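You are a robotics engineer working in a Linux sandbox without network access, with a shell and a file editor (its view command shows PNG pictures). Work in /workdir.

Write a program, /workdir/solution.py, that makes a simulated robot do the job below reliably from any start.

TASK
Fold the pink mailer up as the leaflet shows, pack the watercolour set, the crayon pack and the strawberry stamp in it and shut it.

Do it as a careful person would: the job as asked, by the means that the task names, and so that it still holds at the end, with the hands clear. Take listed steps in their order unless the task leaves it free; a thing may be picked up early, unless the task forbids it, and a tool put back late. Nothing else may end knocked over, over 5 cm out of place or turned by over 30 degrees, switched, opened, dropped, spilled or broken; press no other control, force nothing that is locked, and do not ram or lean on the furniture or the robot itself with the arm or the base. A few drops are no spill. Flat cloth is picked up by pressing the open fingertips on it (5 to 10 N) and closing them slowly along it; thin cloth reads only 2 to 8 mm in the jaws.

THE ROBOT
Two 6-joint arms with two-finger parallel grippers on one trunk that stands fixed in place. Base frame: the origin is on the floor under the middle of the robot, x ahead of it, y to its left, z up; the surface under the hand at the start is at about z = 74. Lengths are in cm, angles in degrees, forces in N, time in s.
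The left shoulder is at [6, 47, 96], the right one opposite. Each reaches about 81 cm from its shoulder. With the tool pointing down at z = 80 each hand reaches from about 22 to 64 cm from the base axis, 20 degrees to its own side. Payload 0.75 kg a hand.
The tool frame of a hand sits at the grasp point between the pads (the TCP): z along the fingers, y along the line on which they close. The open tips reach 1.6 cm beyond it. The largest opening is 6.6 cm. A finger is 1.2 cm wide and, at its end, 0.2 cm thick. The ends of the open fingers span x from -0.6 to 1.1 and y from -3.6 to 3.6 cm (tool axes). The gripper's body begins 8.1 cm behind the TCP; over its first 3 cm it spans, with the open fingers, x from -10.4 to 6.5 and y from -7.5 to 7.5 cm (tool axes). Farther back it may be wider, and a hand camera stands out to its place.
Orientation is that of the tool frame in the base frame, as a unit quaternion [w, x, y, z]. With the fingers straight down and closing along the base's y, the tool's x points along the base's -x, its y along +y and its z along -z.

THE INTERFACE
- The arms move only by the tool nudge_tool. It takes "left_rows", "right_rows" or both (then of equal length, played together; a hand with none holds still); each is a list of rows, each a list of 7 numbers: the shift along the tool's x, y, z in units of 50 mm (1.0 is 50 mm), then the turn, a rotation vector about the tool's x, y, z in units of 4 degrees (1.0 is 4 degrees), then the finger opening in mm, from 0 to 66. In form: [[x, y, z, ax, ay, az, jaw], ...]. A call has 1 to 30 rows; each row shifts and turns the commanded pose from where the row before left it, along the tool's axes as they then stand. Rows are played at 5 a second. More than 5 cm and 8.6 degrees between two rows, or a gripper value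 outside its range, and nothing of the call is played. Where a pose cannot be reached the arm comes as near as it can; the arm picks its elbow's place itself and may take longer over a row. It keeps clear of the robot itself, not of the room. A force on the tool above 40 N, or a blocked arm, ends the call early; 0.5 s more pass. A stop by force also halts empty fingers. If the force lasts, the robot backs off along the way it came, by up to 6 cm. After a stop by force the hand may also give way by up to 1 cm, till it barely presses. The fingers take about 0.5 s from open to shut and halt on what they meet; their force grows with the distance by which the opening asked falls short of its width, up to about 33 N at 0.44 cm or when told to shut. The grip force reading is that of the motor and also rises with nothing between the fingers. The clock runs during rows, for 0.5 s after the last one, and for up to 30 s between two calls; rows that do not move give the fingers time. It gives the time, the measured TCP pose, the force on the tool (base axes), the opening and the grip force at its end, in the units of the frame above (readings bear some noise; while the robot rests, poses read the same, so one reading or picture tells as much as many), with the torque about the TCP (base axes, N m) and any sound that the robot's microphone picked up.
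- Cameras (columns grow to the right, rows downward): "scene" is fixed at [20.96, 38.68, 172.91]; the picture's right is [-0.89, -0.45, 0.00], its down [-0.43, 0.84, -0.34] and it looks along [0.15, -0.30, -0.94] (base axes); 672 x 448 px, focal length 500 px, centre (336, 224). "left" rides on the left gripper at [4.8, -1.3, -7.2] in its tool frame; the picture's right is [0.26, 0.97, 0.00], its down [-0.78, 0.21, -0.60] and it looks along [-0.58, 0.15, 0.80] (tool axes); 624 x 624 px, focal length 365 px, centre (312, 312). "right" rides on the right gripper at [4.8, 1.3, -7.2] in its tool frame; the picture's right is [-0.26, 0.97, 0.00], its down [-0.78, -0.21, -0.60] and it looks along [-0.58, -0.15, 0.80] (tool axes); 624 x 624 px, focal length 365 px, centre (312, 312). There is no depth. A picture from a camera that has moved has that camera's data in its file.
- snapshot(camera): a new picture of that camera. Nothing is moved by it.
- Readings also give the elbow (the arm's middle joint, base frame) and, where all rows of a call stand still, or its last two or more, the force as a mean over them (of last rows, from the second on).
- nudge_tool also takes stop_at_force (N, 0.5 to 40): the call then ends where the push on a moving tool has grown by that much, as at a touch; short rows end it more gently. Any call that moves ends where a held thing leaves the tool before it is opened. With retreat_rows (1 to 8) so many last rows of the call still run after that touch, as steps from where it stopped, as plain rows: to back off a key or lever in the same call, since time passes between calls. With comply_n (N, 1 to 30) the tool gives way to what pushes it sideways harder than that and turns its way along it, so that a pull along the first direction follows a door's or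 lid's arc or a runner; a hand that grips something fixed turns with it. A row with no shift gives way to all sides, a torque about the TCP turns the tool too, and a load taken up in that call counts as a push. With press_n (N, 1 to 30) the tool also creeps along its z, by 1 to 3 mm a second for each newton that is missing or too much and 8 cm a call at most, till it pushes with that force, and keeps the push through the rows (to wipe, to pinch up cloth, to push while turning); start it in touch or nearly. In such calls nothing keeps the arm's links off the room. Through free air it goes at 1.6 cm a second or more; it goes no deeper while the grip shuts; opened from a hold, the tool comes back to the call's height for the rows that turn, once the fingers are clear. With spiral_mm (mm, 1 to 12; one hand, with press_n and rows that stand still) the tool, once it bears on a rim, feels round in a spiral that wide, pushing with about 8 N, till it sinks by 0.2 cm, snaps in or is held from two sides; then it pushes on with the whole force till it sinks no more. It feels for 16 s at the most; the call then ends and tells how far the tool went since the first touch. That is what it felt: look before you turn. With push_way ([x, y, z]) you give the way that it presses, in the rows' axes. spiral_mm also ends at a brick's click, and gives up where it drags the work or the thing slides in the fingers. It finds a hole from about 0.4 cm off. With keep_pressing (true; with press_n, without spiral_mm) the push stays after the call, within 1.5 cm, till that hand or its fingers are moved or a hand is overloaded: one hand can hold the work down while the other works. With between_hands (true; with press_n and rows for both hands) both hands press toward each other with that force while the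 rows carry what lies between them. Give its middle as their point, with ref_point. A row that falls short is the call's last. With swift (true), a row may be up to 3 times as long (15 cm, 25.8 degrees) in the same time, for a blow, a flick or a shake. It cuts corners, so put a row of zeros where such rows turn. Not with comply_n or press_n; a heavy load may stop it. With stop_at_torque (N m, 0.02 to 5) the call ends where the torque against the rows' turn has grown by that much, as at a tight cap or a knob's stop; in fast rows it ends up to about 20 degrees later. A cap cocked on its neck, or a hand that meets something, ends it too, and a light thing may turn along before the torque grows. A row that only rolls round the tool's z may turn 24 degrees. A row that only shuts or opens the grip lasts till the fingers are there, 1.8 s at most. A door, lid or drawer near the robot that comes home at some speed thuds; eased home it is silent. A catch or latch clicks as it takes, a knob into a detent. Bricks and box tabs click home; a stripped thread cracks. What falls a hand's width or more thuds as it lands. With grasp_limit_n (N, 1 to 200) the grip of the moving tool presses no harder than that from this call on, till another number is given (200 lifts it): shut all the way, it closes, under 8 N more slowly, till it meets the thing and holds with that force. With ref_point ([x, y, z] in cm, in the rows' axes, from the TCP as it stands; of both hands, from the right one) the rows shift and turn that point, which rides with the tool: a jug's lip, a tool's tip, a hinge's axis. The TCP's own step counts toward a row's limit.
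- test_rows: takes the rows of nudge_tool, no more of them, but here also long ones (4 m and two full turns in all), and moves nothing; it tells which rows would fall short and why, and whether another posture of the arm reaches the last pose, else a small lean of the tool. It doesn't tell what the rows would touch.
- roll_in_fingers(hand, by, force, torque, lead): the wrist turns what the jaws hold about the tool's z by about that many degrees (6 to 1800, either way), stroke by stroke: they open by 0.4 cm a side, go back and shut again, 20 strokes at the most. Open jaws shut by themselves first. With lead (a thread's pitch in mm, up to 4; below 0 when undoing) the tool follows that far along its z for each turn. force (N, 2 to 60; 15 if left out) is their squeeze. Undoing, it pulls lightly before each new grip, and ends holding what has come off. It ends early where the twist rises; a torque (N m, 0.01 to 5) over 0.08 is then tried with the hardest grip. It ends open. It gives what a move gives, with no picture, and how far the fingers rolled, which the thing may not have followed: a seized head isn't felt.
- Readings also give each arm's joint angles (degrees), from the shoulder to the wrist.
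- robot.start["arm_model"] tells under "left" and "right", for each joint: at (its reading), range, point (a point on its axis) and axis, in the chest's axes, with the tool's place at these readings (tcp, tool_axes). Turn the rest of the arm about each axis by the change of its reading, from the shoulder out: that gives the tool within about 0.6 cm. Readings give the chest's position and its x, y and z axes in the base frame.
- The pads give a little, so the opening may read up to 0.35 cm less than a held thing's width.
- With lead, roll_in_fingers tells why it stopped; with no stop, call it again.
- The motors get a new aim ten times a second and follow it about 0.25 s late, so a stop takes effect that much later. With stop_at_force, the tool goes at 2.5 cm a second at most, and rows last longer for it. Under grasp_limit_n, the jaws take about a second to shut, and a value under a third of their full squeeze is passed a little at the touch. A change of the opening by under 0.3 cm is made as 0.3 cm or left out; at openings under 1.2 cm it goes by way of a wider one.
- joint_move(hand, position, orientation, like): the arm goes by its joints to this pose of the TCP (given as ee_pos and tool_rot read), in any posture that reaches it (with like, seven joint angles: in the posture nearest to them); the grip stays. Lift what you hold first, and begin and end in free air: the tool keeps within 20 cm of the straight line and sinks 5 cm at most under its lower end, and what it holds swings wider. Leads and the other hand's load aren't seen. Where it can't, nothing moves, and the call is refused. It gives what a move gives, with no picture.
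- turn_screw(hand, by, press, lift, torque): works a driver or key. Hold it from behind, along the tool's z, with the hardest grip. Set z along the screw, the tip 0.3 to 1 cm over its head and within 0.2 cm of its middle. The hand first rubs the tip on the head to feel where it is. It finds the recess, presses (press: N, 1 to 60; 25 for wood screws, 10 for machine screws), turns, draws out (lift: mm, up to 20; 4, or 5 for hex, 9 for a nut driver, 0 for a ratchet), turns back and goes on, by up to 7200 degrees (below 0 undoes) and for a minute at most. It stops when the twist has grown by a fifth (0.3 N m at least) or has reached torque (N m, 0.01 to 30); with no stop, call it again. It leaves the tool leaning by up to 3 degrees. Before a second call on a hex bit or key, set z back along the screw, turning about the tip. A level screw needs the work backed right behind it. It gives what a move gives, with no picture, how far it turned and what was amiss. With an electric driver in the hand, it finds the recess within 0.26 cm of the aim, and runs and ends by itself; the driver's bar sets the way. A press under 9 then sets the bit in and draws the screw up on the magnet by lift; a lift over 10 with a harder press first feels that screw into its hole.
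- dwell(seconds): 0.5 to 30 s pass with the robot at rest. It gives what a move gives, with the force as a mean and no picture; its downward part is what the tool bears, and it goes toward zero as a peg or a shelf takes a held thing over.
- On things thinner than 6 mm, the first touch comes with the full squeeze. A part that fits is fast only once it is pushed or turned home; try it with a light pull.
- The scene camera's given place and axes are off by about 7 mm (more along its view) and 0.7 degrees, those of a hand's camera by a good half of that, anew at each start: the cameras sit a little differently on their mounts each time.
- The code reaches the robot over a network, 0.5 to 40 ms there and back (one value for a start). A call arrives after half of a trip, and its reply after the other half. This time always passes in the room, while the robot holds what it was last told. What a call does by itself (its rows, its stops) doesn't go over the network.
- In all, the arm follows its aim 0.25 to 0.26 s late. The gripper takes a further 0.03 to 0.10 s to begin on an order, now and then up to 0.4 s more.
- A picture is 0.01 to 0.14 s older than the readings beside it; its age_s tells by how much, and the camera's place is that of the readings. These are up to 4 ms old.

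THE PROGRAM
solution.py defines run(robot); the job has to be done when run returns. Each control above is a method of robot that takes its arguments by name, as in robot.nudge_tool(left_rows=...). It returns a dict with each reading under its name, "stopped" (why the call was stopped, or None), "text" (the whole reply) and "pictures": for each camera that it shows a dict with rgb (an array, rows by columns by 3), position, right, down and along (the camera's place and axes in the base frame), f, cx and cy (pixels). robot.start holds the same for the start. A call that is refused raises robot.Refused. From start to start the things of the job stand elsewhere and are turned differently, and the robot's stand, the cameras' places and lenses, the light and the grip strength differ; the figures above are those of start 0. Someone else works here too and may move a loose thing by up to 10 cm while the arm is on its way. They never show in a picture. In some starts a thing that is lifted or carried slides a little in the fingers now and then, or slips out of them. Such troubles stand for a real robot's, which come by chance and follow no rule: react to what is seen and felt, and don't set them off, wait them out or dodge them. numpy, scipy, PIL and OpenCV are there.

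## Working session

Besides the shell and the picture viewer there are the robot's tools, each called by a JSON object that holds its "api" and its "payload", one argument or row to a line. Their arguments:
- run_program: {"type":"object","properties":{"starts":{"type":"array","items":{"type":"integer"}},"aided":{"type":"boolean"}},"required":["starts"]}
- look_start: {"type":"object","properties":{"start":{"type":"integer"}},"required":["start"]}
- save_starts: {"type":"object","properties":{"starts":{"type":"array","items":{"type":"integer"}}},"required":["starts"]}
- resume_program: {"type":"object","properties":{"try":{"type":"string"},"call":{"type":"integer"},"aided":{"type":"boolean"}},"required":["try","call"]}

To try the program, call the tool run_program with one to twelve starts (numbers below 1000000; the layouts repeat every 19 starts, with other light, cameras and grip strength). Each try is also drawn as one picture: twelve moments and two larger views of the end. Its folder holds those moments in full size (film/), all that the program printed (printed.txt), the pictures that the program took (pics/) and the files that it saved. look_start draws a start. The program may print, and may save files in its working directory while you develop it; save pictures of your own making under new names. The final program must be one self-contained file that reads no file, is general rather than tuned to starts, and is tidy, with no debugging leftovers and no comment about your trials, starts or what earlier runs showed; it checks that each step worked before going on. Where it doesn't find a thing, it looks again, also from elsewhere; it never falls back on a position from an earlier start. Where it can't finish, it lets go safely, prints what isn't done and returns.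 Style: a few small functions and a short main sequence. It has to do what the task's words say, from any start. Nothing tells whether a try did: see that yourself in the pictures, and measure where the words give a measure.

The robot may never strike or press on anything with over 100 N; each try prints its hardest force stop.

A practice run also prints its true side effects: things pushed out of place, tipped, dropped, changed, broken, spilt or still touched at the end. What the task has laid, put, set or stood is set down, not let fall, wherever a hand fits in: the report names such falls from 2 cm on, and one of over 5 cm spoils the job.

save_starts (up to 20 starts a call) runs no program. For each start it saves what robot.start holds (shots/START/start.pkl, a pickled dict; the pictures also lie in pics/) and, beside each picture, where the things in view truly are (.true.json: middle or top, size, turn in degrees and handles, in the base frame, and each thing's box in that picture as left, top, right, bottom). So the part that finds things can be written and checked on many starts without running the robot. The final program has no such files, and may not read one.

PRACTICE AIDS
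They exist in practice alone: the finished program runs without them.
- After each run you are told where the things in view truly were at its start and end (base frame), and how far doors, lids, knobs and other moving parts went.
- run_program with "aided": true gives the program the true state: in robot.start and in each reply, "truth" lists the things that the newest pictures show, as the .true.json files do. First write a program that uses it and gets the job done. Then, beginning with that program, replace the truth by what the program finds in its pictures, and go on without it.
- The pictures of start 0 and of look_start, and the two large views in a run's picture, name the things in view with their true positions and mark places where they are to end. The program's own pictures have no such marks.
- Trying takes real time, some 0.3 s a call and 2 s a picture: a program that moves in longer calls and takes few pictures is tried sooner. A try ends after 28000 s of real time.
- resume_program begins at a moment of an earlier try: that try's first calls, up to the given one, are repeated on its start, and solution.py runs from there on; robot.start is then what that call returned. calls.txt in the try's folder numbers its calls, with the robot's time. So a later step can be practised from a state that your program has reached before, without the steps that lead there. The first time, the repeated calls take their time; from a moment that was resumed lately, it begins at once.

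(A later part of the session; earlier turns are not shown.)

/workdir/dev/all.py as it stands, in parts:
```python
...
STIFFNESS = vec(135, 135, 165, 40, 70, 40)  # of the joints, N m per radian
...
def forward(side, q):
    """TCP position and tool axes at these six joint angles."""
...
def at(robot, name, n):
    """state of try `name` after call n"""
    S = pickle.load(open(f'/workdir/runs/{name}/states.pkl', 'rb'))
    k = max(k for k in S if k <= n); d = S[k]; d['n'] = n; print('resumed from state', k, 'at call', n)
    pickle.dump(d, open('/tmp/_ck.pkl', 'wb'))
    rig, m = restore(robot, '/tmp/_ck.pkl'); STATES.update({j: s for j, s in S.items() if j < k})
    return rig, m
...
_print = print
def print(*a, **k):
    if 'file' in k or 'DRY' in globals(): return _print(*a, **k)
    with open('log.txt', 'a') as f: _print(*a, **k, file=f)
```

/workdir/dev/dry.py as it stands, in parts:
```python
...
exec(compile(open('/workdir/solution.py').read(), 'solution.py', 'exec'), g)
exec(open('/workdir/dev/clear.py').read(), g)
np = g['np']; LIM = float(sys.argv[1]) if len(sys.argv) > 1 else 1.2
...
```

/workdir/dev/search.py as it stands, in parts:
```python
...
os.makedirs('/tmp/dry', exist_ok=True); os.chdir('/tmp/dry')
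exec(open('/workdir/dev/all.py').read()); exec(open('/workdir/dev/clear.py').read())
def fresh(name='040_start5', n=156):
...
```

{"api": "run_program", "payload": {
  "starts": [1,13,18,2,7,10],
  "aided": true
}}

```text
start 1: the program ran to its end; ended at 322 s after 146 calls; force stops 4, the hardest at 40 N; side effects: none; picture: runs/075_start1/film.png
truly, at the start (base frame, cm): pink mailer middle [37.8, 14.6, 74.1], turned -66.0 degrees; watercolour set middle [57.0, -29.6, 75.7], turned 93.0 degrees; pink mailer inside top [38.2, 14.8, 74.3], turned -66.0 degrees; crayon pack middle [65.7, -28.8, 75.7], turned 98.0 degrees; strawberry stamp middle [48.2, -30.4, 75.8], turned 100.0 degrees; pink mailer right front ear middle [34.1, -1.7, 74.1], turned to -0.0 degrees (shut 90.0, open 0.0); pink mailer front wall middle [28.6, 10.6, 74.1], turned to 0.0 degrees (shut 90.0, open 0.0); pink mailer right outer wall middle [43.5, 1.5, 74.1], turned to 0.0 degrees (shut 90.0, open 0.0); pink mailer right wall top middle [45.0, -1.9, 74.1], turned to 0.0 degrees (shut 90.0, open 0.0); pink mailer right inner wall middle [46.4, -5.3, 74.1], turned to 0.0 degrees (shut 90.0, open 0.0); pink mailer right back ear middle [52.3, 6.2, 74.1], turned to 0.0 degrees (shut 90.0, open 0.0); pink mailer back wall middle [47.0, 18.6, 74.1], turned to -0.0 degrees (shut 90.0, open 0.0); prize board middle [57.0, -29.6, 74.4], turned 95.0 degrees; pink mailer left front ear middle [23.3, 23.0, 74.1], turned to -0.0 degrees (shut 90.0, open 0.0); pink mailer left outer wall middle [32.1, 27.7, 74.1], turned to 0.0 degrees (shut 90.0, open 0.0); pink mailer left wall top middle [30.6, 31.1, 74.1], turned to 0.0 degrees (shut 90.0, open 0.0)
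truly, at the end (base frame, cm): pink mailer middle [30.9, 12.0, 74.2], turned -93.0 degrees; watercolour set middle [57.0, -29.6, 75.7], turned 93.0 degrees; pink mailer inside top [31.3, 12.0, 74.3], turned -93.0 degrees; crayon pack middle [65.7, -28.8, 75.7], turned 98.0 degrees; strawberry stamp middle [48.2, -30.4, 75.8], turned 100.0 degrees; pink mailer left lid wing middle [46.9, 23.3, 84.3], turned to 14.5 degrees (shut 90.0, open 0.0); pink mailer left inner wall middle [32.1, 33.6, 74.2], turned to -0.0 degrees (shut 90.0, open 0.0); pink mailer left back ear middle [40.6, 25.0, 76.5], turned to 0.0 degrees (shut 90.0, open 0.0); pink mailer left wall top middle [31.9, 30.0, 74.2], turned to 0.9 degrees (shut 90.0, open 0.0); pink mailer left outer wall middle [31.7, 26.2, 74.1], turned to -0.0 degrees (shut 90.0, open 0.0); prize board middle [57.0, -29.6, 74.4], turned 95.0 degrees; pink mailer tuck flap middle [52.9, 10.8, 91.0], turned to 0.1 degrees (shut 90.0, open 0.0); pink mailer lid middle [46.6, 11.1, 83.8], turned to 3.7 degrees (shut 90.0, open 0.0); pink mailer left front ear middle [21.7, 26.0, 74.2], turned to 0.2 degrees (shut 90.0, open 0.0); pink mailer back wall middle [40.0, 11.5, 76.6], turned to 44.9 degrees (shut 90.0, open 0.0); pink mailer right inner wall middle [29.7, -9.6, 74.2], turned to 0.4 degrees (shut 90.0, open 0.0)
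truly, parts that move: pink mailer right front ear turns from 90 (shut) to 0 (open) degrees: -0 at the start, -0 to 0.1 on the way, 0.1 at the end; pink mailer front wall turns from 90 (shut) to 0 (open) degrees: 0 at the start, 0 to 0.2 on the way, 0.2 at the end; pink mailer right outer wall turns from 90 (shut) to 0 (open) degrees: 0 at the start, -2.7 to 0 on the way, -0 at the end; pink mailer right wall top turns from 90 (shut) to 0 (open) degrees: 0 at the start, -0.5 to 0.8 on the way, 0.7 at the end; pink mailer right inner wall turns from 90 (shut) to 0 (open) degrees: 0 at the start, 0 to 1.5 on the way, 0.4 at the end; pink mailer right back ear turns from 90 (shut) to 0 (open) degrees: 0 at the start, -0.1 to 0.1 on the way, 0.1 at the end; pink mailer back wall turns from 90 (shut) to 0 (open) degrees: -0 at the start, -0 to 48.1 on the way, 44.9 at the end; pink mailer left front ear turns from 90 (shut) to 0 (open) degrees: -0 at the start, -0 to 0.2 on the way, 0.2 at the end

start 13: the program ran to its end; ended at 302 s after 136 calls; force stops 4, the hardest at 40 N; side effects: none; picture: runs/075_start13/film.png
truly, at the start (base frame, cm): pink mailer middle [28.5, 3.7, 74.1], turned -68.0 degrees; watercolour set middle [32.0, -33.8, 75.7], turned -101.0 degrees; pink mailer inside top [28.8, 3.8, 74.3], turned -68.0 degrees; crayon pack middle [23.3, -32.4, 75.7], turned -96.0 degrees; strawberry stamp middle [40.7, -35.2, 75.8], turned -94.0 degrees; pink mailer back wall middle [37.8, 7.5, 74.1], turned to -0.0 degrees (shut 90.0, open 0.0); pink mailer right back ear middle [42.8, -5.1, 74.1], turned to 0.0 degrees (shut 90.0, open 0.0); pink mailer right outer wall middle [33.9, -9.5, 74.1], turned to 0.0 degrees (shut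 90.0, open 0.0); pink mailer right wall top middle [35.3, -13.0, 74.1], turned to 0.0 degrees (shut 90.0, open 0.0); pink mailer front wall middle [19.2, -0.1, 74.1], turned to 0.0 degrees (shut 90.0, open 0.0); pink mailer right inner wall middle [36.7, -16.4, 74.1], turned to 0.0 degrees (shut 90.0, open 0.0); pink mailer right front ear middle [24.4, -12.6, 74.1], turned to -0.0 degrees (shut 90.0, open 0.0); pink mailer lid middle [46.9, 11.2, 74.1], turned to 0.0 degrees (shut 90.0, open 0.0); pink mailer right lid wing middle [51.7, -0.1, 74.1], turned to 0.0 degrees (shut 90.0, open 0.0); prize board middle [32.0, -33.8, 74.4], turned -99.0 degrees; pink mailer left back ear middle [32.5, 19.9, 74.1], turned to 0.0 degrees (shut 90.0, open 0.0)
truly, at the end (base frame, cm): pink mailer middle [36.1, 12.9, 74.2], turned -91.0 degrees; watercolour set middle [32.0, -33.8, 75.7], turned -101.0 degrees; pink mailer inside top [36.5, 12.9, 74.3], turned -91.0 degrees; crayon pack middle [23.3, -32.4, 75.7], turned -96.0 degrees; strawberry stamp middle [40.7, -35.2, 75.8], turned -94.0 degrees; pink mailer left lid wing middle [51.9, 24.8, 84.1], turned to 15.1 degrees (shut 90.0, open 0.0); pink mailer left inner wall middle [36.4, 34.5, 74.2], turned to 0.0 degrees (shut 90.0, open 0.0); prize board middle [32.0, -33.8, 74.4], turned -99.0 degrees; pink mailer left back ear middle [45.3, 26.2, 76.4], turned to 0.0 degrees (shut 90.0, open 0.0); pink mailer left wall top middle [36.4, 30.9, 74.2], turned to 0.7 degrees (shut 90.0, open 0.0); pink mailer left outer wall middle [36.3, 27.1, 74.1], turned to -0.0 degrees (shut 90.0, open 0.0); pink mailer left front ear middle [26.4, 26.5, 74.2], turned to 0.4 degrees (shut 90.0, open 0.0); pink mailer tuck flap middle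 [58.5, 12.5, 90.6], turned to 0.1 degrees (shut 90.0, open 0.0); pink mailer lid middle [52.1, 12.6, 83.6], turned to 4.5 degrees (shut 90.0, open 0.0); pink mailer back wall middle [45.3, 12.7, 76.5], turned to 43.0 degrees (shut 90.0, open 0.0); pink mailer front wall middle [26.1, 13.0, 74.2], turned to 0.1 degrees (shut 90.0, open 0.0)
truly, parts that move: pink mailer back wall turns from 90 (shut) to 0 (open) degrees: -0 at the start, -0 to 47.3 on the way, 43 at the end; pink mailer right back ear turns from 90 (shut) to 0 (open) degrees: 0 at the start, -0.1 to 0.1 on the way, 0.1 at the end; pink mailer right outer wall turns from 90 (shut) to 0 (open) degrees: 0 at the start, -1.8 to 0 on the way, -0 at the end; pink mailer right wall top turns from 90 (shut) to 0 (open) degrees: 0 at the start, -0.4 to 1.3 on the way, 0.9 at the end; pink mailer front wall turns from 90 (shut) to 0 (open) degrees: 0 at the start, 0 to 0.1 on the way, 0.1 at the end; pink mailer right inner wall turns from 90 (shut) to 0 (open) degrees: 0 at the start, 0 to 1.2 on the way, 0.3 at the end; pink mailer right front ear turns from 90 (shut) to 0 (open) degrees: -0 at the start, -0 to 0.1 on the way, 0.1 at the end; pink mailer lid turns from 90 (shut) to 0 (open) degrees: 0 at the start, 0 to 17.3 on the way, 4.5 at the end

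start 18: the program ran to its end; ended at 319 s after 146 calls; force stops 4, the hardest at 40 N; side effects: none; picture: runs/075_start18/film.png
truly, at the start (base frame, cm): pink mailer middle [37.6, 9.4, 74.1], turned -54.0 degrees; watercolour set middle [42.2, -26.1, 75.7], turned -67.0 degrees; pink mailer inside top [37.9, 9.7, 74.3], turned -54.0 degrees; crayon pack middle [34.2, -29.8, 75.7], turned -62.0 degrees; strawberry stamp middle [50.2, -22.4, 75.8], turned -60.0 degrees; prize board middle [42.2, -26.1, 74.4], turned -65.0 degrees; pink mailer right front ear middle [37.7, -7.3, 74.1], turned to -0.0 degrees (shut 90.0, open 0.0); pink mailer right inner wall middle [50.5, -8.0, 74.1], turned to 0.0 degrees (shut 90.0, open 0.0); pink mailer right wall top middle [48.3, -5.0, 74.1], turned to 0.0 degrees (shut 90.0, open 0.0); pink mailer right outer wall middle [46.1, -2.0, 74.1], turned to 0.0 degrees (shut 90.0, open 0.0); pink mailer front wall middle [29.6, 3.5, 74.1], turned to 0.0 degrees (shut 90.0, open 0.0); pink mailer left front ear middle [21.6, 14.4, 74.1], turned to -0.0 degrees (shut 90.0, open 0.0); pink mailer left outer wall middle [29.1, 20.9, 74.1], turned to 0.0 degrees (shut 90.0, open 0.0); pink mailer left wall top middle [26.9, 23.9, 74.1], turned to 0.0 degrees (shut 90.0, open 0.0); pink mailer back wall middle [45.7, 15.4, 74.1], turned to -0.0 degrees (shut 90.0, open 0.0); pink mailer left inner wall middle [24.7, 26.9, 74.1], turned to 0.0 degrees (shut 90.0, open 0.0)
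truly, at the end (base frame, cm): pink mailer middle [32.0, 12.3, 74.2], turned -93.0 degrees; watercolour set middle [42.2, -26.1, 75.7], turned -67.0 degrees; pink mailer inside top [32.4, 12.3, 74.3], turned -93.0 degrees; crayon pack middle [34.2, -29.8, 75.7], turned -62.0 degrees; strawberry stamp middle [50.2, -22.4, 75.8], turned -60.0 degrees; pink mailer left lid wing middle [47.9, 23.7, 84.3], turned to 15.7 degrees (shut 90.0, open 0.0); pink mailer left inner wall middle [33.0, 33.9, 74.2], turned to -0.0 degrees (shut 90.0, open 0.0); pink mailer left back ear middle [41.6, 25.4, 76.4], turned to 0.0 degrees (shut 90.0, open 0.0); pink mailer left wall top middle [32.8, 30.3, 74.2], turned to 0.8 degrees (shut 90.0, open 0.0); prize board middle [42.2, -26.1, 74.4], turned -65.0 degrees; pink mailer left outer wall middle [32.7, 26.5, 74.1], turned to -0.0 degrees (shut 90.0, open 0.0); pink mailer tuck flap middle [53.9, 11.3, 91.1], turned to 0.1 degrees (shut 90.0, open 0.0); pink mailer lid middle [47.8, 11.6, 83.8], turned to 6.3 degrees (shut 90.0, open 0.0); pink mailer left front ear middle [22.7, 26.2, 74.2], turned to 0.1 degrees (shut 90.0, open 0.0); pink mailer back wall middle [41.1, 11.9, 76.5], turned to 43.6 degrees (shut 90.0, open 0.0); pink mailer right inner wall middle [31.0, -9.4, 74.3], turned to 0.7 degrees (shut 90.0, open 0.0)
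truly, parts that move: pink mailer right front ear turns from 90 (shut) to 0 (open) degrees: -0 at the start, -0 to 0.9 on the way, 0.8 at the end; pink mailer right inner wall turns from 90 (shut) to 0 (open) degrees: 0 at the start, 0 to 1.2 on the way, 0.7 at the end; pink mailer right wall top turns from 90 (shut) to 0 (open) degrees: 0 at the start, -1 to 1.1 on the way, 1 at the end; pink mailer right outer wall turns from 90 (shut) to 0 (open) degrees: 0 at the start, -0.4 to 0.1 on the way, -0 at the end; pink mailer front wall turns from 90 (shut) to 0 (open) degrees: 0 at the start, 0 to 0.1 on the way, 0.1 at the end; pink mailer left front ear turns from 90 (shut) to 0 (open) degrees: -0 at the start, -0 to 0.1 on the way, 0.1 at the end; pink mailer left outer wall turns from 90 (shut) to 0 (open) degrees: 0 at the start, -0.1 to 0.2 on the way, -0 at the end; pink mailer left wall top turns from 90 (shut) to 0 (open) degrees: 0 at the start, 0 to 1 on the way, 0.8 at the end

start 2: the program ran to its end; ended at 134 s after 78 calls; force stops 0; side effects: none; picture: runs/075_start2/film.png
truly, at the start (base frame, cm): pink mailer middle [32.1, 14.5, 74.1], turned -81.0 degrees; watercolour set middle [49.9, -26.8, 75.7], turned -75.0 degrees; pink mailer inside top [32.5, 14.5, 74.3], turned -81.0 degrees; crayon pack middle [41.5, -29.5, 75.7], turned -70.0 degrees; strawberry stamp middle [58.3, -24.2, 75.8], turned -68.0 degrees; pink mailer right inner wall middle [35.4, -6.9, 74.1], turned to 0.0 degrees (shut 90.0, open 0.0); pink mailer right outer wall middle [34.3, 0.4, 74.1], turned to 0.0 degrees (shut 90.0, open 0.0); pink mailer back wall middle [42.1, 16.0, 74.1], turned to -0.0 degrees (shut 90.0, open 0.0); prize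 board middle [49.9, -26.8, 74.4], turned -73.0 degrees; pink mailer right back ear middle [44.0, 2.6, 74.1], turned to 0.0 degrees (shut 90.0, open 0.0); pink mailer front wall middle [22.2, 13.0, 74.1], turned to 0.0 degrees (shut 90.0, open 0.0); pink mailer right wall top middle [34.8, -3.3, 74.1], turned to 0.0 degrees (shut 90.0, open 0.0); pink mailer right front ear middle [24.4, -0.4, 74.1], turned to -0.0 degrees (shut 90.0, open 0.0); pink mailer left outer wall middle [30.0, 28.6, 74.1], turned to 0.0 degrees (shut 90.0, open 0.0); pink mailer lid middle [51.9, 17.5, 74.1], turned to 0.0 degrees (shut 90.0, open 0.0); pink mailer right lid wing middle [53.8, 5.4, 74.1], turned to 0.0 degrees (shut 90.0, open 0.0)
truly, at the end (base frame, cm): pink mailer middle [29.4, 12.4, 74.2], turned -91.0 degrees; watercolour set middle [49.9, -26.8, 75.7], turned -75.0 degrees; pink mailer inside top [29.8, 12.4, 74.3], turned -91.0 degrees; crayon pack middle [41.5, -29.5, 75.7], turned -70.0 degrees; strawberry stamp middle [58.3, -24.2, 75.8], turned -68.0 degrees; pink mailer left inner wall middle [29.9, 34.1, 74.1], turned to 0.0 degrees (shut 90.0, open 0.0); pink mailer left wall top middle [29.9, 30.4, 74.1], turned to 0.0 degrees (shut 90.0, open 0.0); pink mailer left back ear middle [39.7, 25.7, 74.2], turned to 0.1 degrees (shut 90.0, open 0.0); prize board middle [49.9, -26.8, 74.4], turned -73.0 degrees; pink mailer left outer wall middle [29.8, 26.7, 74.1], turned to -0.0 degrees (shut 90.0, open 0.0); pink mailer left lid wing middle [49.8, 24.2, 74.2], turned to 0.2 degrees (shut 90.0, open 0.0); pink mailer left front ear middle [19.8, 26.2, 74.2], turned to 0.0 degrees (shut 90.0, open 0.0); pink mailer back wall middle [39.5, 12.2, 74.1], turned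 to -0.0 degrees (shut 90.0, open 0.0); pink mailer lid middle [49.4, 11.9, 74.2], turned to 0.0 degrees (shut 90.0, open 0.0); pink mailer right inner wall middle [28.9, -9.2, 74.2], turned to 0.0 degrees (shut 90.0, open 0.0); pink mailer tuck flap middle [58.9, 11.7, 74.2], turned to -0.0 degrees (shut 90.0, open 0.0)
truly, parts that move: pink mailer right inner wall turns from 90 (shut) to 0 (open) degrees: 0 at the start, 0 to 0 on the way, 0 at the end; pink mailer right outer wall turns from 90 (shut) to 0 (open) degrees: 0 at the start, -0.1 to 0 on the way, 0 at the end; pink mailer back wall turns from 90 (shut) to 0 (open) degrees: -0 at the start, -0 to -0 on the way, -0 at the end; pink mailer right back ear turns from 90 (shut) to 0 (open) degrees: 0 at the start, -0.1 to 0 on the way, 0 at the end; pink mailer front wall turns from 90 (shut) to 0 (open) degrees: 0 at the start, 0 to 0 on the way, 0 at the end; pink mailer right wall top turns from 90 (shut) to 0 (open) degrees: 0 at the start, 0 to 0.8 on the way, 0.7 at the end; pink mailer right front ear turns from 90 (shut) to 0 (open) degrees: -0 at the start, -0 to -0 on the way, -0 at the end; pink mailer left outer wall turns from 90 (shut) to 0 (open) degrees: 0 at the start, 0 to 0 on the way, -0 at the end

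start 7: the program ran to its end; ended at 328 s after 148 calls; force stops 4, the hardest at 49 N; side effects: none; picture: runs/075_start7/film.png
truly, at the start (base frame, cm): pink mailer middle [30.4, 13.6, 74.1], turned -61.0 degrees; watercolour set middle [40.6, -24.7, 75.7], turned -81.0 degrees; pink mailer inside top [30.7, 13.7, 74.3], turned -61.0 degrees; crayon pack middle [31.9, -26.4, 75.7], turned -76.0 degrees; strawberry stamp middle [49.2, -23.1, 75.8], turned -74.0 degrees; pink mailer right outer wall middle [37.3, 1.1, 74.1], turned to 0.0 degrees (shut 90.0, open 0.0); pink mailer right wall top middle [39.2, -2.1, 74.1], turned to 0.0 degrees (shut 90.0, open 0.0); pink mailer right front ear middle [28.3, -3.1, 74.1], turned to -0.0 degrees (shut 90.0, open 0.0); pink mailer right back ear middle [45.6, 6.6, 74.1], turned to 0.0 degrees (shut 90.0, open 0.0); pink mailer right inner wall middle [41.0, -5.3, 74.1], turned to 0.0 degrees (shut 90.0, open 0.0); pink mailer front wall middle [21.6, 8.6, 74.1], turned to 0.0 degrees (shut 90.0, open 0.0); pink mailer back wall middle [39.1, 18.5, 74.1], turned to -0.0 degrees (shut 90.0, open 0.0); prize board middle [40.6, -24.7, 74.4], turned -79.0 degrees; pink mailer right lid wing middle [53.9, 12.7, 74.1], turned to 0.0 degrees (shut 90.0, open 0.0); pink mailer lid middle [47.8, 23.3, 74.1], turned to 0.0 degrees (shut 90.0, open 0.0); pink mailer left outer wall middle [23.4, 26.0, 74.1], turned to 0.0 degrees (shut 90.0, open 0.0)
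truly, at the end (base frame, cm): pink mailer middle [32.5, 12.6, 74.2], turned -95.0 degrees; watercolour set middle [40.6, -24.7, 75.7], turned -81.0 degrees; pink mailer inside top [32.9, 12.5, 74.3], turned -95.0 degrees; crayon pack middle [31.9, -26.4, 75.7], turned -76.0 degrees; strawberry stamp middle [49.2, -23.1, 75.8], turned -74.0 degrees; pink mailer left lid wing middle [49.0, 23.4, 84.1], turned to 15.6 degrees (shut 90.0, open 0.0); pink mailer left inner wall middle [34.3, 34.1, 74.2], turned to -0.0 degrees (shut 90.0, open 0.0); pink mailer left back ear middle [42.7, 25.3, 76.3], turned to 0.0 degrees (shut 90.0, open 0.0); pink mailer left wall top middle [34.0, 30.5, 74.2], turned to 0.9 degrees (shut 90.0, open 0.0); pink mailer left outer wall middle [33.7, 26.8, 74.1], turned to -0.0 degrees (shut 90.0, open 0.0); prize board middle [40.6, -24.7, 74.4], turned -79.0 degrees; pink mailer tuck flap middle [54.7, 10.7, 90.7], turned to 0.1 degrees (shut 90.0, open 0.0); pink mailer left front ear middle [23.7, 26.8, 74.2], turned to 0.1 degrees (shut 90.0, open 0.0); pink mailer lid middle [48.5, 11.2, 83.5], turned to 7.5 degrees (shut 90.0, open 0.0); pink mailer back wall middle [41.7, 11.8, 76.4], turned to 41.4 degrees (shut 90.0, open 0.0); pink mailer front wall middle [22.5, 13.4, 74.2], turned to 0.1 degrees (shut 90.0, open 0.0)
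truly, parts that move: pink mailer right outer wall turns from 90 (shut) to 0 (open) degrees: 0 at the start, -0.6 to 0.1 on the way, -0 at the end; pink mailer right wall top turns from 90 (shut) to 0 (open) degrees: 0 at the start, -0.9 to 1.1 on the way, 0.7 at the end; pink mailer right front ear turns from 90 (shut) to 0 (open) degrees: -0 at the start, -0 to 0.7 on the way, 0.7 at the end; pink mailer right back ear turns from 90 (shut) to 0 (open) degrees: 0 at the start, -0.1 to 0.3 on the way, 0.1 at the end; pink mailer right inner wall turns from 90 (shut) to 0 (open) degrees: 0 at the start, 0 to 1.1 on the way, 0.7 at the end; pink mailer front wall turns from 90 (shut) to 0 (open) degrees: 0 at the start, 0 to 0.1 on the way, 0.1 at the end; pink mailer back wall turns from 90 (shut) to 0 (open) degrees: -0 at the start, -0 to 44.8 on the way, 41.4 at the end; pink mailer right lid wing turns from 90 (shut) to 0 (open) degrees: 0 at the start, 0 to 0.3 on the way, 0.3 at the end

start 10: the program ran to its end; ended at 304 s after 136 calls; force stops 4, the hardest at 45 N; side effects: none; picture: runs/075_start10/film.png
truly, at the start (base frame, cm): pink mailer middle [26.3, 6.4, 74.1], turned -68.0 degrees; watercolour set middle [44.9, -32.8, 75.7], turned 161.0 degrees; pink mailer inside top [26.7, 6.6, 74.3], turned -68.0 degrees; crayon pack middle [47.4, -24.4, 75.7], turned 166.0 degrees; strawberry stamp middle [42.4, -41.2, 75.8], turned 168.0 degrees; pink mailer right outer wall middle [31.7, -6.8, 74.1], turned to 0.0 degrees (shut 90.0, open 0.0); pink mailer right wall top middle [33.2, -10.2, 74.1], turned to 0.0 degrees (shut 90.0, open 0.0); pink mailer right front ear middle [22.3, -9.8, 74.1], turned to -0.0 degrees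 (shut 90.0, open 0.0); pink mailer right back ear middle [40.6, -2.3, 74.1], turned to 0.0 degrees (shut 90.0, open 0.0); pink mailer front wall middle [17.1, 2.6, 74.1], turned to 0.0 degrees (shut 90.0, open 0.0); pink mailer back wall middle [35.7, 10.2, 74.1], turned to -0.0 degrees (shut 90.0, open 0.0); pink mailer right inner wall middle [34.6, -13.6, 74.1], turned to 0.0 degrees (shut 90.0, open 0.0); prize board middle [44.9, -32.8, 74.4], turned 163.0 degrees; pink mailer right lid wing middle [49.6, 2.7, 74.1], turned to 0.0 degrees (shut 90.0, open 0.0); pink mailer left outer wall middle [20.9, 19.6, 74.1], turned to 0.0 degrees (shut 90.0, open 0.0); pink mailer lid middle [44.8, 14.0, 74.1], turned to 0.0 degrees (shut 90.0, open 0.0)
truly, at the end (base frame, cm): pink mailer middle [30.9, 12.2, 74.2], turned -95.0 degrees; watercolour set middle [44.9, -32.8, 75.7], turned 161.0 degrees; pink mailer inside top [31.3, 12.1, 74.3], turned -95.0 degrees; crayon pack middle [47.4, -24.4, 75.7], turned 166.0 degrees; strawberry stamp middle [42.4, -41.2, 75.8], turned 168.0 degrees; pink mailer left lid wing middle [47.3, 23.1, 84.2], turned to 14.8 degrees (shut 90.0, open 0.0); prize board middle [44.9, -32.8, 74.4], turned 163.0 degrees; pink mailer left inner wall middle [32.6, 33.8, 74.2], turned to -0.0 degrees (shut 90.0, open 0.0); pink mailer left back ear middle [40.9, 24.9, 76.4], turned to 0.0 degrees (shut 90.0, open 0.0); pink mailer left wall top middle [32.3, 30.1, 74.2], turned to 1.1 degrees (shut 90.0, open 0.0); pink mailer left outer wall middle [32.0, 26.4, 74.1], turned to -0.0 degrees (shut 90.0, open 0.0); pink mailer tuck flap middle [53.0, 10.4, 90.8], turned to 0.1 degrees (shut 90.0, open 0.0); pink mailer lid middle [46.7,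 10.9, 83.7], turned to 4.9 degrees (shut 90.0, open 0.0); pink mailer left front ear middle [22.0, 26.4, 74.2], turned to 0.6 degrees (shut 90.0, open 0.0); pink mailer back wall middle [40.0, 11.4, 76.5], turned to 43.4 degrees (shut 90.0, open 0.0); pink mailer right inner wall middle [29.1, -9.4, 74.2], turned to 0.5 degrees (shut 90.0, open 0.0)
truly, parts that move: pink mailer right outer wall turns from 90 (shut) to 0 (open) degrees: 0 at the start, -2.8 to 0 on the way, -0 at the end; pink mailer right wall top turns from 90 (shut) to 0 (open) degrees: 0 at the start, -0.6 to 0.7 on the way, 0.7 at the end; pink mailer right front ear turns from 90 (shut) to 0 (open) degrees: -0 at the start, -0 to 0.4 on the way, 0.4 at the end; pink mailer right back ear turns from 90 (shut) to 0 (open) degrees: 0 at the start, -0.1 to 0.1 on the way, 0.1 at the end; pink mailer front wall turns from 90 (shut) to 0 (open) degrees: 0 at the start, 0 to 0 on the way, -0 at the end; pink mailer back wall turns from 90 (shut) to 0 (open) degrees: -0 at the start, -0 to 46.6 on the way, 43.4 at the end; pink mailer right inner wall turns from 90 (shut) to 0 (open) degrees: 0 at the start, 0 to 1.5 on the way, 0.5 at the end; pink mailer right lid wing turns from 90 (shut) to 0 (open) degrees: 0 at the start, 0 to 0.2 on the way, 0.2 at the end
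```

```bash
cd /workdir; for s in 1 13 2 7; do echo "#### $s"; cat runs/075_start$s/log.txt | grep -v '^  aligned' | cut -c1-260; done
```

```text
#### 1
calib 3117 0.12 0.97 tips [-1.1 -1.   1.4 -0.3 -0.5  0.5  0.2 -0.2] [38.19 14.65 23.31]
 offsets [-0.1  0.1 -0.1  0.5 -1.2 -0.6] [-1.9 -0.3 -0.2  4.9  0.4 -2. ]
== 0 pry_wing from call 37
[look] #48 t=97 x=30.0 y=11.8 yaw=-0 e=0.99
[look] #59 t=118 x=29.1 y=12.2 yaw=-4 e=0.99
[look] #70 t=151 x=29.3(!28.8) y=12.1 yaw=-4 Lw=18 e=0.99
[look] #79 t=176 x=29.2 y=12.2 yaw=-4 Lw=50 e=0.99
== 1 start_back_wall from call 79
[look] #96 t=235 x=29.1(!28.6) y=12.1 yaw=-4 back=50 Lw=17 e=0.98
== 2 pry_front_wall from call 96
STOP stopped in row 5 (right hand): the force on the tool passed its limit at 40 N (the reading
Starting over: stopped in row 5 (right hand): the force on the tool passed its limit at 40 N (the readings are from after the stop); the commanded pose is now the measured one
   at ['bring:809', 'slide:795', 'move:278', '_play2:1375'] 103
[trouble] #104 x=29.0 y=12.1 yaw=-4 back=47 lid=4
[look] #109 t=260 x=29.4(!28.9) y=12.2 yaw=-4 front=-2 back=48 Lw=15 e=0.98
STOP stopped in row 5 (right hand): the force on the tool passed its limit at 40 N (the reading
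Starting over: stopped in row 5 (right hand): the force on the tool passed its limit at 40 N (the readings are from after the stop); the commanded pose is now the measured one
   at ['bring:809', 'slide:795', 'move:278', '_play2:1375'] 115
[trouble] #116 x=29.5 y=12.1 yaw=-3 back=46 lid=4 Lw=14
[look] #121 t=280 x=29.9 y=12.2 yaw=-4 front=-0 back=47 Lw=17 e=0.98
STOP stopped in row 5 (right hand): the force on the tool passed its limit at 40 N (the reading
Starting over: stopped in row 5 (right hand): the force on the tool passed its limit at 40 N (the readings are from after the stop); the commanded pose is now the measured one
   at ['bring:809', 'slide:795', 'move:278', '_play2:1375'] 127
[trouble] #128 x=30.4 y=12.1 yaw=-3 back=45 lid=4 Lw=14
[look] #133 t=301 x=30.6 y=12.2 yaw=-4 front=-1 back=46 Lw=16 e=0.99
STOP stopped in row 4 (left hand): the force on the tool passed its limit at 40 N (the readings
Starting over: stopped in row 4 (left hand): the force on the tool passed its limit at 40 N (the readings are from after the stop); the commanded pose is now the measured one
   at ['bring:809', 'slide:795', 'move:278', '_play2:1375'] 139
[trouble] #140 x=31.0 y=12.1 yaw=-3 back=45 lid=4 Lw=14
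[look] #145 t=321 x=31.3 y=12.2 yaw=-3 front=0 back=46 Lw=17 e=0.99
FAILED Trouble("pry front wall with the left hand doesn't work") ['steps:1421', 'fold:1270'] 145
[failed] #146 x=30.9 y=12.0 yaw=-3 back=45 lid=4 Lw=14
#### 13
calib 2436 0.93 0.92 tips [-0.4 -1.3  1.8 -1.  -3.2 -1.3  0.9 -1.7] [28.45  3.13 21.41]
 offsets [ 0.8  0.3 -0.5  0.8 -1.5 -3.8] [ 0.   0.   0.3 -2.3  1.2  2.7]
== 0 pry_wing from call 38
[look] #49 t=96 x=28.4 y=11.6(!12.1) yaw=-3 e=0.91
[look] #60 t=129 x=28.4 y=11.8 yaw=-4 Lw=19 e=0.99
[look] #69 t=154 x=28.4 y=11.7(!12.2) yaw=-4 Lw=50 e=0.97
== 1 start_back_wall from call 69
[look] #86 t=214 x=28.4 y=11.8 yaw=-4 back=48 Lw=14 e=0.97
== 2 pry_front_wall from call 86
STOP stopped in row 6 (right hand): the force on the tool passed its limit at 40 N (the reading
Starting over: stopped in row 6 (right hand): the force on the tool passed its limit at 40 N (the readings are from after the stop); the commanded pose is now the measured one
   at ['bring:809', 'slide:795', 'move:278', '_play2:1375'] 93
[trouble] #94 x=29.9 y=12.3 yaw=-2 back=45 lid=4 Lw=15
[look] #99 t=238 x=30.0 y=11.6(!12.2) yaw=-3 front=5(!-0) back=45 Lw=15 e=0.96
STOP stopped in row 4 (right hand): the force on the tool passed its limit at 40 N (the reading
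Starting over: stopped in row 4 (right hand): the force on the tool passed its limit at 40 N (the readings are from after the stop); the commanded pose is now the measured one
   at ['bring:809', 'slide:795', 'move:278', '_play2:1375'] 105
[trouble] #106 x=30.3 y=12.2 yaw=-2 back=45 lid=4 Lw=15
[look] #111 t=258 x=30.4 y=11.6(!12.2) yaw=-3 front=-1 back=45 Lw=15 e=0.99
STOP stopped in row 7 (right hand): the force on the tool passed its limit at 40 N (the reading
Starting over: stopped in row 7 (right hand): the force on the tool passed its limit at 40 N (the readings are from after the stop); the commanded pose is now the measured one
   at ['bring:809', 'slide:795', 'move:278', '_play2:1375'] 117
[trouble] #118 x=33.2 y=12.5 yaw=-1 back=43 lid=5
MOVED [33.3 11.8 -2.8] [30.4 11.6 -2.8]
[look] #123 t=280 x=33.3 y=11.9(!12.5) yaw=-2 front=1 back=42 Lw=15 e=0.97
STOP stopped in row 9 (left hand): the force on the tool passed its limit at 40 N (the readings
Starting over: stopped in row 9 (left hand): the force on the tool passed its limit at 40 N (the readings are from after the stop); the commanded pose is now the measured one
   at ['bring:809', 'slide:795', 'move:278', '_play2:1375'] 129
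[trouble] #130 x=36.2 y=12.9 yaw=-1 back=43 lid=4 Lw=15
MOVED [36.1 12.2 -2.1] [33.3 11.9 -2.1]
[look] #135 t=301 x=36.1 y=12.2(!12.9) yaw=-2 front=2 back=43 Lw=15 e=0.97
FAILED Trouble("pry front wall with the left hand doesn't work") ['steps:1421', 'fold:1270'] 135
[failed] #136 x=36.1 y=12.9 yaw=-1 back=43 lid=4 Lw=15
#### 2
calib 2860 0.1 0.99 tips [ 0.1 -1.3  0.9 -1.2  0.2 -1.4 -0.8 -0.7] [32.45 14.42  8.34]
 offsets [ 0.4  0.3 -0.3 -0.5 -1.   1.8] [-0.6 -0.3  0.7  1.5 -1.2  0.2]
== 0 pry_wing from call 38
[look] #49 t=94 x=29.7 y=12.4 yaw=-2 e=1.00
Starting over: the right hand can't reach [50.1  5.9 77. ]
   at ['pry_wing:857', 'hold:735', 'take_hold:728', 'approach:285', 'move:273'] 50
[trouble] #51 x=29.4 y=12.4 yaw=-1
[look] #56 t=104 x=29.8 y=12.4 yaw=-2 Lw=1 e=0.99
Starting over: the right hand can't reach [50.1  5.9 77. ]
   at ['pry_wing:857', 'hold:735', 'take_hold:728', 'approach:285', 'move:273'] 57
[trouble] #58 x=29.4 y=12.4 yaw=-1
[look] #63 t=114 x=29.7 y=12.3 yaw=-2 Lw=-1 e=1.00
Starting over: the right hand can't reach [50.   5.8 77. ]
   at ['pry_wing:857', 'hold:735', 'take_hold:728', 'approach:285', 'move:273'] 64
[trouble] #65 x=29.4 y=12.4 yaw=-1
[look] #70 t=124 x=29.7 y=12.4 yaw=-2 Lw=1 e=1.00
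Starting over: the right hand can't reach [50.1  5.9 77. ]
   at ['pry_wing:857', 'hold:735', 'take_hold:728', 'approach:285', 'move:273'] 71
[trouble] #72 x=29.4 y=12.4 yaw=-1
[look] #77 t=134 x=29.7 y=12.4 yaw=-2 Lw=-0 e=1.00
FAILED Trouble("pry wing with the left hand doesn't work") ['steps:1421', 'fold:1270'] 77
[failed] #78 x=29.4 y=12.4 yaw=-1
#### 7
calib 2489 0.11 0.99 tips [-1.  -0.6  1.5 -0.1  0.6 -1.1 -0.7 -1. ] [30.76 13.42 29.13]
 offsets [ 0.8  0.5 -0.6 -1.6 -1.   0.8] [-0.8  0.2 -0.1  1.4 -0.2 -1.8]
== 0 pry_wing from call 39
[look] #50 t=102 x=29.3 y=11.2 yaw=3 e=0.98
[look] #61 t=123 x=29.3 y=12.5 yaw=-6 e=0.99
[look] #72 t=155 x=29.5 y=12.7 yaw=-7 Lw=19 e=0.99
[look] #81 t=181 x=29.5 y=12.7 yaw=-7 Lw=50 e=0.99
== 1 start_back_wall from call 81
[look] #98 t=240 x=29.4(!28.9) y=12.4 yaw=-6 back=48 lid=3 Lw=17 e=0.98
== 2 pry_front_wall from call 98
STOP stopped in row 6 (right hand): the force on the tool passed its limit at 40 N (the reading
Starting over: stopped in row 6 (right hand): the force on the tool passed its limit at 40 N (the readings are from after the stop); the commanded pose is now the measured one
   at ['bring:809', 'slide:795', 'move:278', '_play2:1375'] 105
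[trouble] #106 x=29.9 y=12.7 yaw=-6 back=43 lid=8
[look] #111 t=265 x=30.3 y=12.5 yaw=-6 front=5(!-0) back=46 lid=4 Lw=18 e=0.96
STOP stopped in row 4 (left hand): the force on the tool passed its limit at 49 N (the readings
Starting over: stopped in row 4 (left hand): the force on the tool passed its limit at 49 N (the readings are from after the stop); the commanded pose is now the measured one
   at ['bring:809', 'slide:795', 'move:278', '_play2:1375'] 117
[trouble] #118 x=30.5 y=12.5 yaw=-6 back=42 lid=8
[look] #123 t=286 x=30.8 y=12.4 yaw=-6 front=2 back=44 lid=5 Lw=17 e=0.97
STOP stopped in row 4 (left hand): the force on the tool passed its limit at 40 N (the readings
Starting over: stopped in row 4 (left hand): the force on the tool passed its limit at 40 N (the readings are from after the stop); the commanded pose is now the measured one
   at ['bring:809', 'slide:795', 'move:278', '_play2:1375'] 129
[trouble] #130 x=31.0 y=12.5 yaw=-5 back=42 lid=8
[look] #135 t=306 x=31.3 y=12.4 yaw=-6 front=3 back=45 lid=4 Lw=17 e=0.96
STOP stopped in row 6 (right hand): the force on the tool passed its limit at 40 N (the reading
Starting over: stopped in row 6 (right hand): the force on the tool passed its limit at 40 N (the readings are from after the stop); the commanded pose is now the measured one
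   at ['bring:809', 'slide:795', 'move:278', '_play2:1375'] 141
[trouble] #142 x=32.6 y=12.6 yaw=-5 back=41 lid=8
[look] #147 t=327 x=32.9 y=12.4 yaw=-5 front=-1 back=43 lid=6 Lw=17 e=0.97
FAILED Trouble("pry front wall with the left hand doesn't work") ['steps:1421', 'fold:1270'] 147
[failed] #148 x=32.5 y=12.6 yaw=-5 back=41 lid=8 Lw=16
```

```bash
cd /workdir; ls runs/075_start1; sed -n 96,118p runs/075_start1/calls.txt | cut -c1-420; head -c 1500 runs/075_start1/printed.txt; grep -n "def slide" -A22 /tmp/src_old/e_fold.py; grep -n "slide\|==" runs/073_start13/log.txt | head -40
```

```text
calls.txt
film
film.png
log.txt
looks.pkl
pics
printed.txt
solution.py
states.pkl
views.pkl
96 235.2 s snapshot
97 241.0 s nudge_tool
98 243.2 s nudge_tool
99 246.8 s nudge_tool
100 249.1 s nudge_tool
101 250.5 s nudge_tool
102 251.2 s joint_move
103 251.9 s joint_move
104 251.9 s snapshot
105 256.3 s nudge_tool
106 259.7 s nudge_tool
107 259.7 s snapshot
108 259.7 s snapshot
109 259.8 s snapshot
110 264.1 s nudge_tool
111 267.9 s nudge_tool
112 269.8 s nudge_tool
113 271.3 s nudge_tool
114 272.0 s joint_move
115 272.8 s joint_move
116 272.8 s snapshot
117 277.1 s nudge_tool
118 280.3 s nudge_tool
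22:def slide(rig, mailer, goal, spots=((1, 15),)):
23-    """Slide the mailer to (x, y, yaw) with both hands' fingertips, each on the first of the spots that it can follow."""
24-    def dragging(arm, spot, place):
25-        origin, turn = mailer.but(dict(zip(PLACE, place))).frame()
26-        point = origin + turn @ vec(spot[0], spot[1] * arm.side, CARD - TABLE)
27-        heading = np.degrees(np.arctan2(point[1] - 47 * arm.side, point[0] - 30))
28-        return Mailer(0, 0, 0).touch(point, leaning(heading, 42), level(heading + 90), 12, 0, -7 * Z)
29-
30-    for _ in range(4):
31-        start = vec(*(mailer.state[name] for name in PLACE))
32-        if np.all(np.abs(goal - start) < (0.8, 0.8, 2.5)):
33-            return
34-        paths = {arm: max(([dragging(arm, spot, place) for place in np.linspace(start, goal, 7)] for spot in spots),
35-                          key=lambda path: all(map(arm.at_ease, path))) for arm in rig.arms}
36-        rig.approach({arm: [*way_out(arm, path[0])[::-1], path[0].shifted(Z)] for arm, path in paths.items()})
37-        rig.move({arm: [path[0].shifted(0), path[0]] for arm, path in paths.items()}, 0.5)
38-        rig.move(paths)
39-        for _ in range(2):
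40-            for arm in rig.arms:
41-                arm.sag = arm.sag + (arm.goal().p - arm.pose()[0]) * (1, 1, 0)
42-            rig.move({arm: path[-1:] * 2 for arm, path in paths.items()})
43-        where(rig, mailer, "slid")  #DEV
44-        mailer.state.update(zip(PLACE, goal))
5:== 0 start_back_wall from call 36
21:== 1 stand_walls from call 99
38:== 2 fold_ears from call 156
53:== 3 fold_right_side from call 198
```

View /workdir/runs/075_start1/film.png

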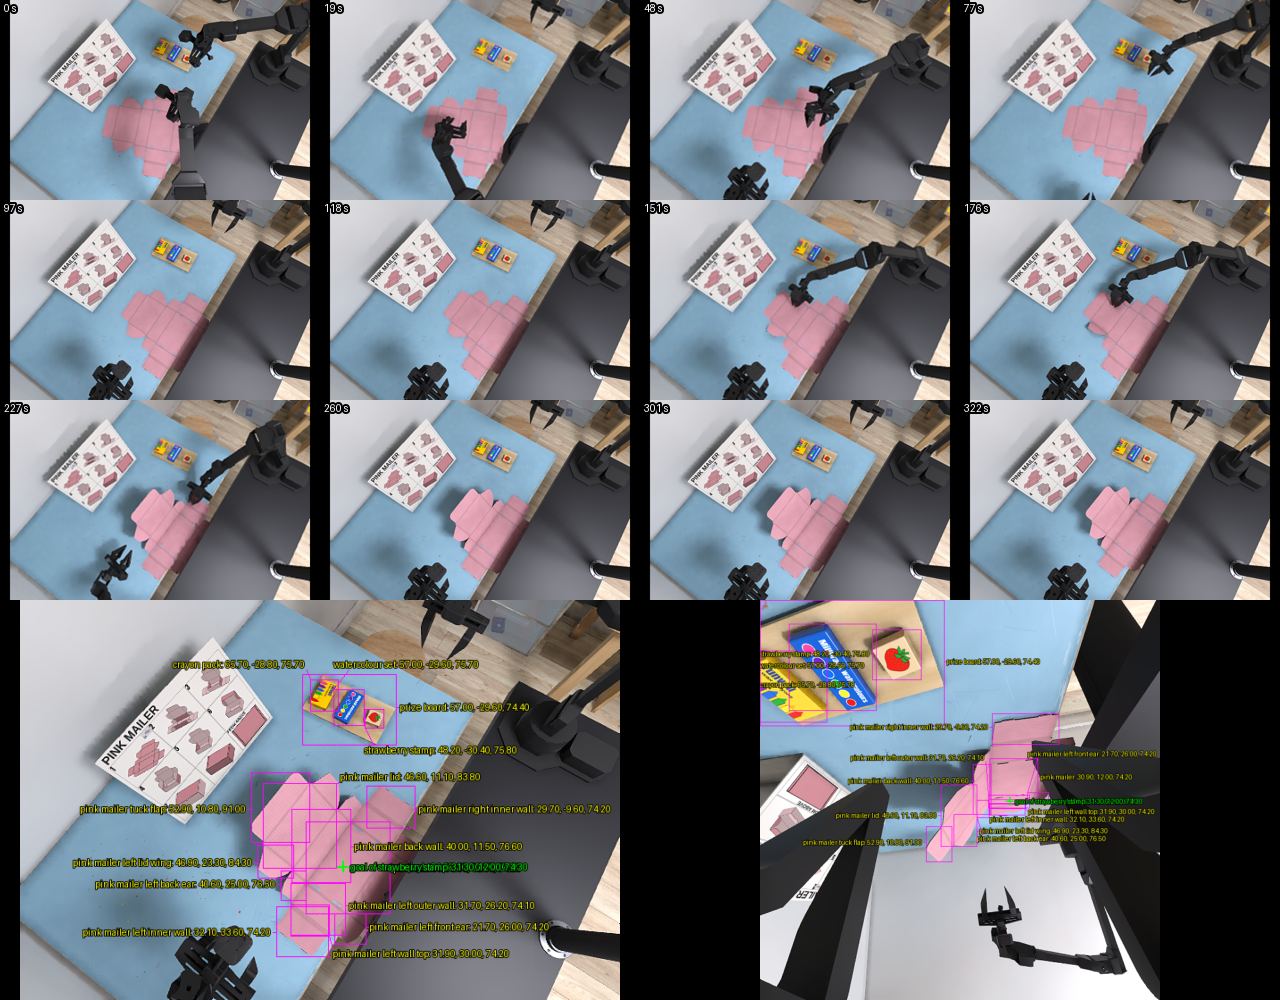

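```bash
cd /workdir; cat > dev/t3.py <<'E'
import sys; sys.path.insert(0,'/workdir/dev')
exec(open('/workdir/dev/all.py').read().replace("with open('log.txt', 'a') as f: _print(*a, **k, file=f)","_print(*a, **k)"))
def comp(side,q):
    poses=[forward(side,q+s) for s in np.vstack([np.zeros(6),np.eye(6)])]
    tips=np.array([p+1.6*t[:,2] for p,t in poses]); J=np.degrees((tips[1:]-tips[0])/100)
    return J.T@np.diag(1/STIFFNESS)@J*100
for name,calls in (('075_start1',range(38,47)),('075_start1',range(97,102)),('075_start7',range(40,47)),('075_start18',range(38,46)),('073_start13',range(99,108)),('073_start18',range(99,118))):
    S=pickle.load(open(f'/workdir/runs/{name}/states.pkl','rb')); print(name)
    for n in calls:
        if n in S:
            out=[]
            for a in S[n]['arms']:
                if not a['push'].any(): continue
                C=comp(a['side'],a['read']); miss=forward(a['side'],a['read'])[0]-forward(a['side'],a['aim'])[0]
                out.append(f"{a['name'][0]} at {forward(a['side'],a['aim'])[0].round()} miss {miss.round(1)} F {a['force'].round()} sprag {(C[2,:2]/C[2,2]).round(2)} k {1/C[2,2]:.1f} q5 {a['read'][4]:.0f}")
            if out: print(n,' | '.join(out))
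E
python3 dev/t3.py
```

```text
075_start1
40 l at [40. 31. 76.] miss [-0.1 -0.1 -0.1] F [ 6. -3. 22.] sprag [ 0.78 -0.31] k 6.7 q5 34 | r at [44.  1. 75.] miss [ 0.  0. -0.] F [ 6.  4. 18.] sprag [0.38 0.37] k 2.8 q5 20
41 l at [38. 26. 76.] miss [ 0.7  0.7 -0.1] F [-4. 10. 24.] sprag [ 0.7 -0.4] k 6.4 q5 33 | r at [27. -4. 75.] miss [ 1.  -0.5  0. ] F [11.  8.  6.] sprag [0.33 0.6 ] k 4.6 q5 25
42 l at [38. 26. 76.] miss [ 0.6  0.5 -0. ] F [16. 11. 14.] sprag [ 0.71 -0.4 ] k 6.4 q5 33 | r at [27. -4. 75.] miss [ 0.4 -0.4  0. ] F [11. -5. 12.] sprag [0.32 0.61] k 4.6 q5 24
43 l at [38. 26. 76.] miss [-0.4 -0.3 -0.1] F [14.  5. 12.] sprag [ 0.7  -0.43] k 6.5 q5 33 | r at [27. -4. 75.] miss [-0.4  0.1 -0. ] F [  1. -16.  17.] sprag [0.31 0.62] k 4.6 q5 24
075_start1
100 l at [31. 27. 76.] miss [-0.1  0.  -0. ] F [ 4. -9. 18.] sprag [ 0.7  -0.51] k 10.2 q5 41 | r at [27. -4. 75.] miss [0.1 0.1 0. ] F [ 4. 10. 16.] sprag [0.3 0.6] k 4.4 q5 24
075_start7
42 l at [38. 26. 76.] miss [ 0.  -0.1  0. ] F [ 6. -8. 20.] sprag [ 0.7  -0.41] k 6.7 q5 35 | r at [44.  5. 76.] miss [ 0.   0.1 -0.2] F [ 5.  7. 19.] sprag [0.33 0.35] k 2.4 q5 23
43 l at [41. 19. 76.] miss [ 0.2  0.6 -0. ] F [-13.  12.  27.] sprag [ 0.57 -0.43] k 4.9 q5 28 | r at [35. -3. 76.] miss [ 0.7 -0.3 -0.1] F [13.  9.  5.] sprag [0.35 0.48] k 3.7 q5 22
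44 l at [41. 19. 76.] miss [0.3 0.4 0. ] F [-12.  19.  29.] sprag [ 0.56 -0.43] k 4.9 q5 28 | r at [35. -3. 76.] miss [ 0.4 -0.4 -0.1] F [13.  5.  6.] sprag [0.34 0.49] k 3.7 q5 22
45 l at [41. 19. 76.] miss [ 0.3  0.3 -0. ] F [-3. 17. 27.] sprag [ 0.56 -0.43] k 4.9 q5 27 | r at [35. -3. 76.] miss [ 0.4 -0.4 -0.1] F [  4. -13.  15.] sprag [0.34 0.49] k 3.7 q5 21
075_start18
40 l at [43. 24. 76.] miss [ 0.   0.1 -0.1] F [12. -9. 15.] sprag [ 0.63 -0.38] k 5.1 q5 27 | r at [53.  2. 77.] miss [-0.1  0.  -0.2] F [13. 11. 17.] sprag [0.34 0.29] k 2.2 q5 26
41 l at [42. 20. 76.] miss [ 0.6  0.9 -0.1] F [-3. 11. 23.] sprag [ 0.58 -0.42] k 4.9 q5 26 | r at [37. -4. 76.] miss [ 0.8 -0.7 -0. ] F [12.  6.  6.] sprag [0.36 0.47] k 3.7 q5 21
42 l at [42. 20. 76.] miss [ 0.6  0.8 -0.1] F [15.  7. 16.] sprag [ 0.58 -0.42] k 4.8 q5 26 | r at [37. -4. 76.] miss [ 0.6 -0.7 -0.1] F [ 8. -5.  8.] sprag [0.36 0.47] k 3.7 q5 20
43 l at [42. 20. 76.] miss [-0.   0.2 -0.1] F [15.  7. 13.] sprag [ 0.58 -0.44] k 4.8 q5 25 | r at [37. -4. 76.] miss [-0.2  0.1 -0.1] F [ -0. -16.  16.] sprag [0.34 0.48] k 3.6 q5 19
073_start13
102 l at [31. 28. 76.] miss [ 0.1 -0.2 -0. ] F [-0.  2. 21.] sprag [ 0.71 -0.49] k 9.9 q5 40 | r at [29. -4. 76.] miss [-0.2 -0.1 -0.3] F [ 4. 10. 10.] sprag [0.3  0.58] k 4.3 q5 24
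103 l at [41. 28. 76.] miss [-0.4 -0.2 -0.1] F [-14.   4.  23.] sprag [ 0.71 -0.37] k 6.2 q5 32 | r at [42. -3. 77.] miss [-0.9  0.2 -0.4] F [-13.  -7.  20.] sprag [0.36 0.42] k 3.3 q5 20
104 l at [41. 28. 76.] miss [-0.  -0.1 -0.1] F [-12.   1.  20.] sprag [ 0.71 -0.36] k 6.1 q5 32 | r at [42. -3. 77.] miss [-0.3  0.3 -0.4] F [-15.  -5.  19.] sprag [0.36 0.41] k 3.2 q5 20
105 l at [41. 28. 76.] miss [ 0.1 -0.1 -0.1] F [-9. -2. 17.] sprag [ 0.71 -0.36] k 6.1 q5 32 | r at [42. -3. 77.] miss [-0.   0.3 -0.4] F [-14.  -2.  16.] sprag [0.37 0.4 ] k 3.2 q5 21
073_start18
102 l at [32. 28. 76.] miss [-0.  -0.  -0.1] F [ 3. -5. 14.] sprag [ 0.74 -0.48] k 9.8 q5 39 | r at [30. -4. 76.] miss [-0.1 -0.1 -0.2] F [ 4.  7. 14.] sprag [0.32 0.56] k 4.2 q5 24
103 l at [42. 29. 76.] miss [-0.5 -0.1 -0.2] F [-16.   7.  23.] sprag [ 0.73 -0.35] k 6.0 q5 30 | r at [43. -4. 76.] miss [-0.9  0.3 -0.2] F [-13. -10.  20.] sprag [0.37 0.41] k 3.3 q5 20
104 l at [42. 29. 76.] miss [ 0.1 -0.1 -0.1] F [-14.   3.  23.] sprag [ 0.72 -0.34] k 5.9 q5 30 | r at [43. -4. 76.] miss [-0.2  0.3 -0.2] F [-15.  -6.  18.] sprag [0.37 0.4 ] k 3.2 q5 21
105 l at [42. 29. 76.] miss [ 0.1 -0.1 -0.2] F [-4. -3. 17.] sprag [ 0.72 -0.34] k 5.9 q5 30 | r at [43. -4. 76.] miss [-0.1  0.2 -0.2] F [-14.  -3.  17.] sprag [0.37 0.4 ] k 3.2 q5 21
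112 r at [43.  5. 77.] miss [-0.1 -0.1 -0.3] F [-2. -1. 21.] sprag [0.31 0.35] k 2.5 q5 33
113 r at [43.  5. 77.] miss [-0.1 -0.1 -0.2] F [-0.  1. 21.] sprag [0.31 0.35] k 2.5 q5 33
114 r at [43.  5. 77.] miss [-0.  -0.1 -0.2] F [-0.  0. 21.] sprag [0.31 0.35] k 2.5 q5 33
115 l at [32.  9. 81.] miss [-0.4 -0.1 -0.6] F [-14.   2.  -6.] sprag [ 0.37 -0.55] k 5.3 q5 47 | r at [43.  5. 77.] miss [-0.  -0.2 -0.2] F [ 3.  1. 19.] sprag [0.31 0.35] k 2.5 q5 33
117 l at [32.  9. 81.] miss [-0.2 -0.2 -0.4] F [-12.   1.  -6.] sprag [ 0.37 -0.54] k 5.2 q5 47 | r at [43.  5. 77.] miss [ 0.1 -0.3 -0.2] F [ 4.  2. 19.] sprag [0.31 0.35] k 2.5 q5 33
```

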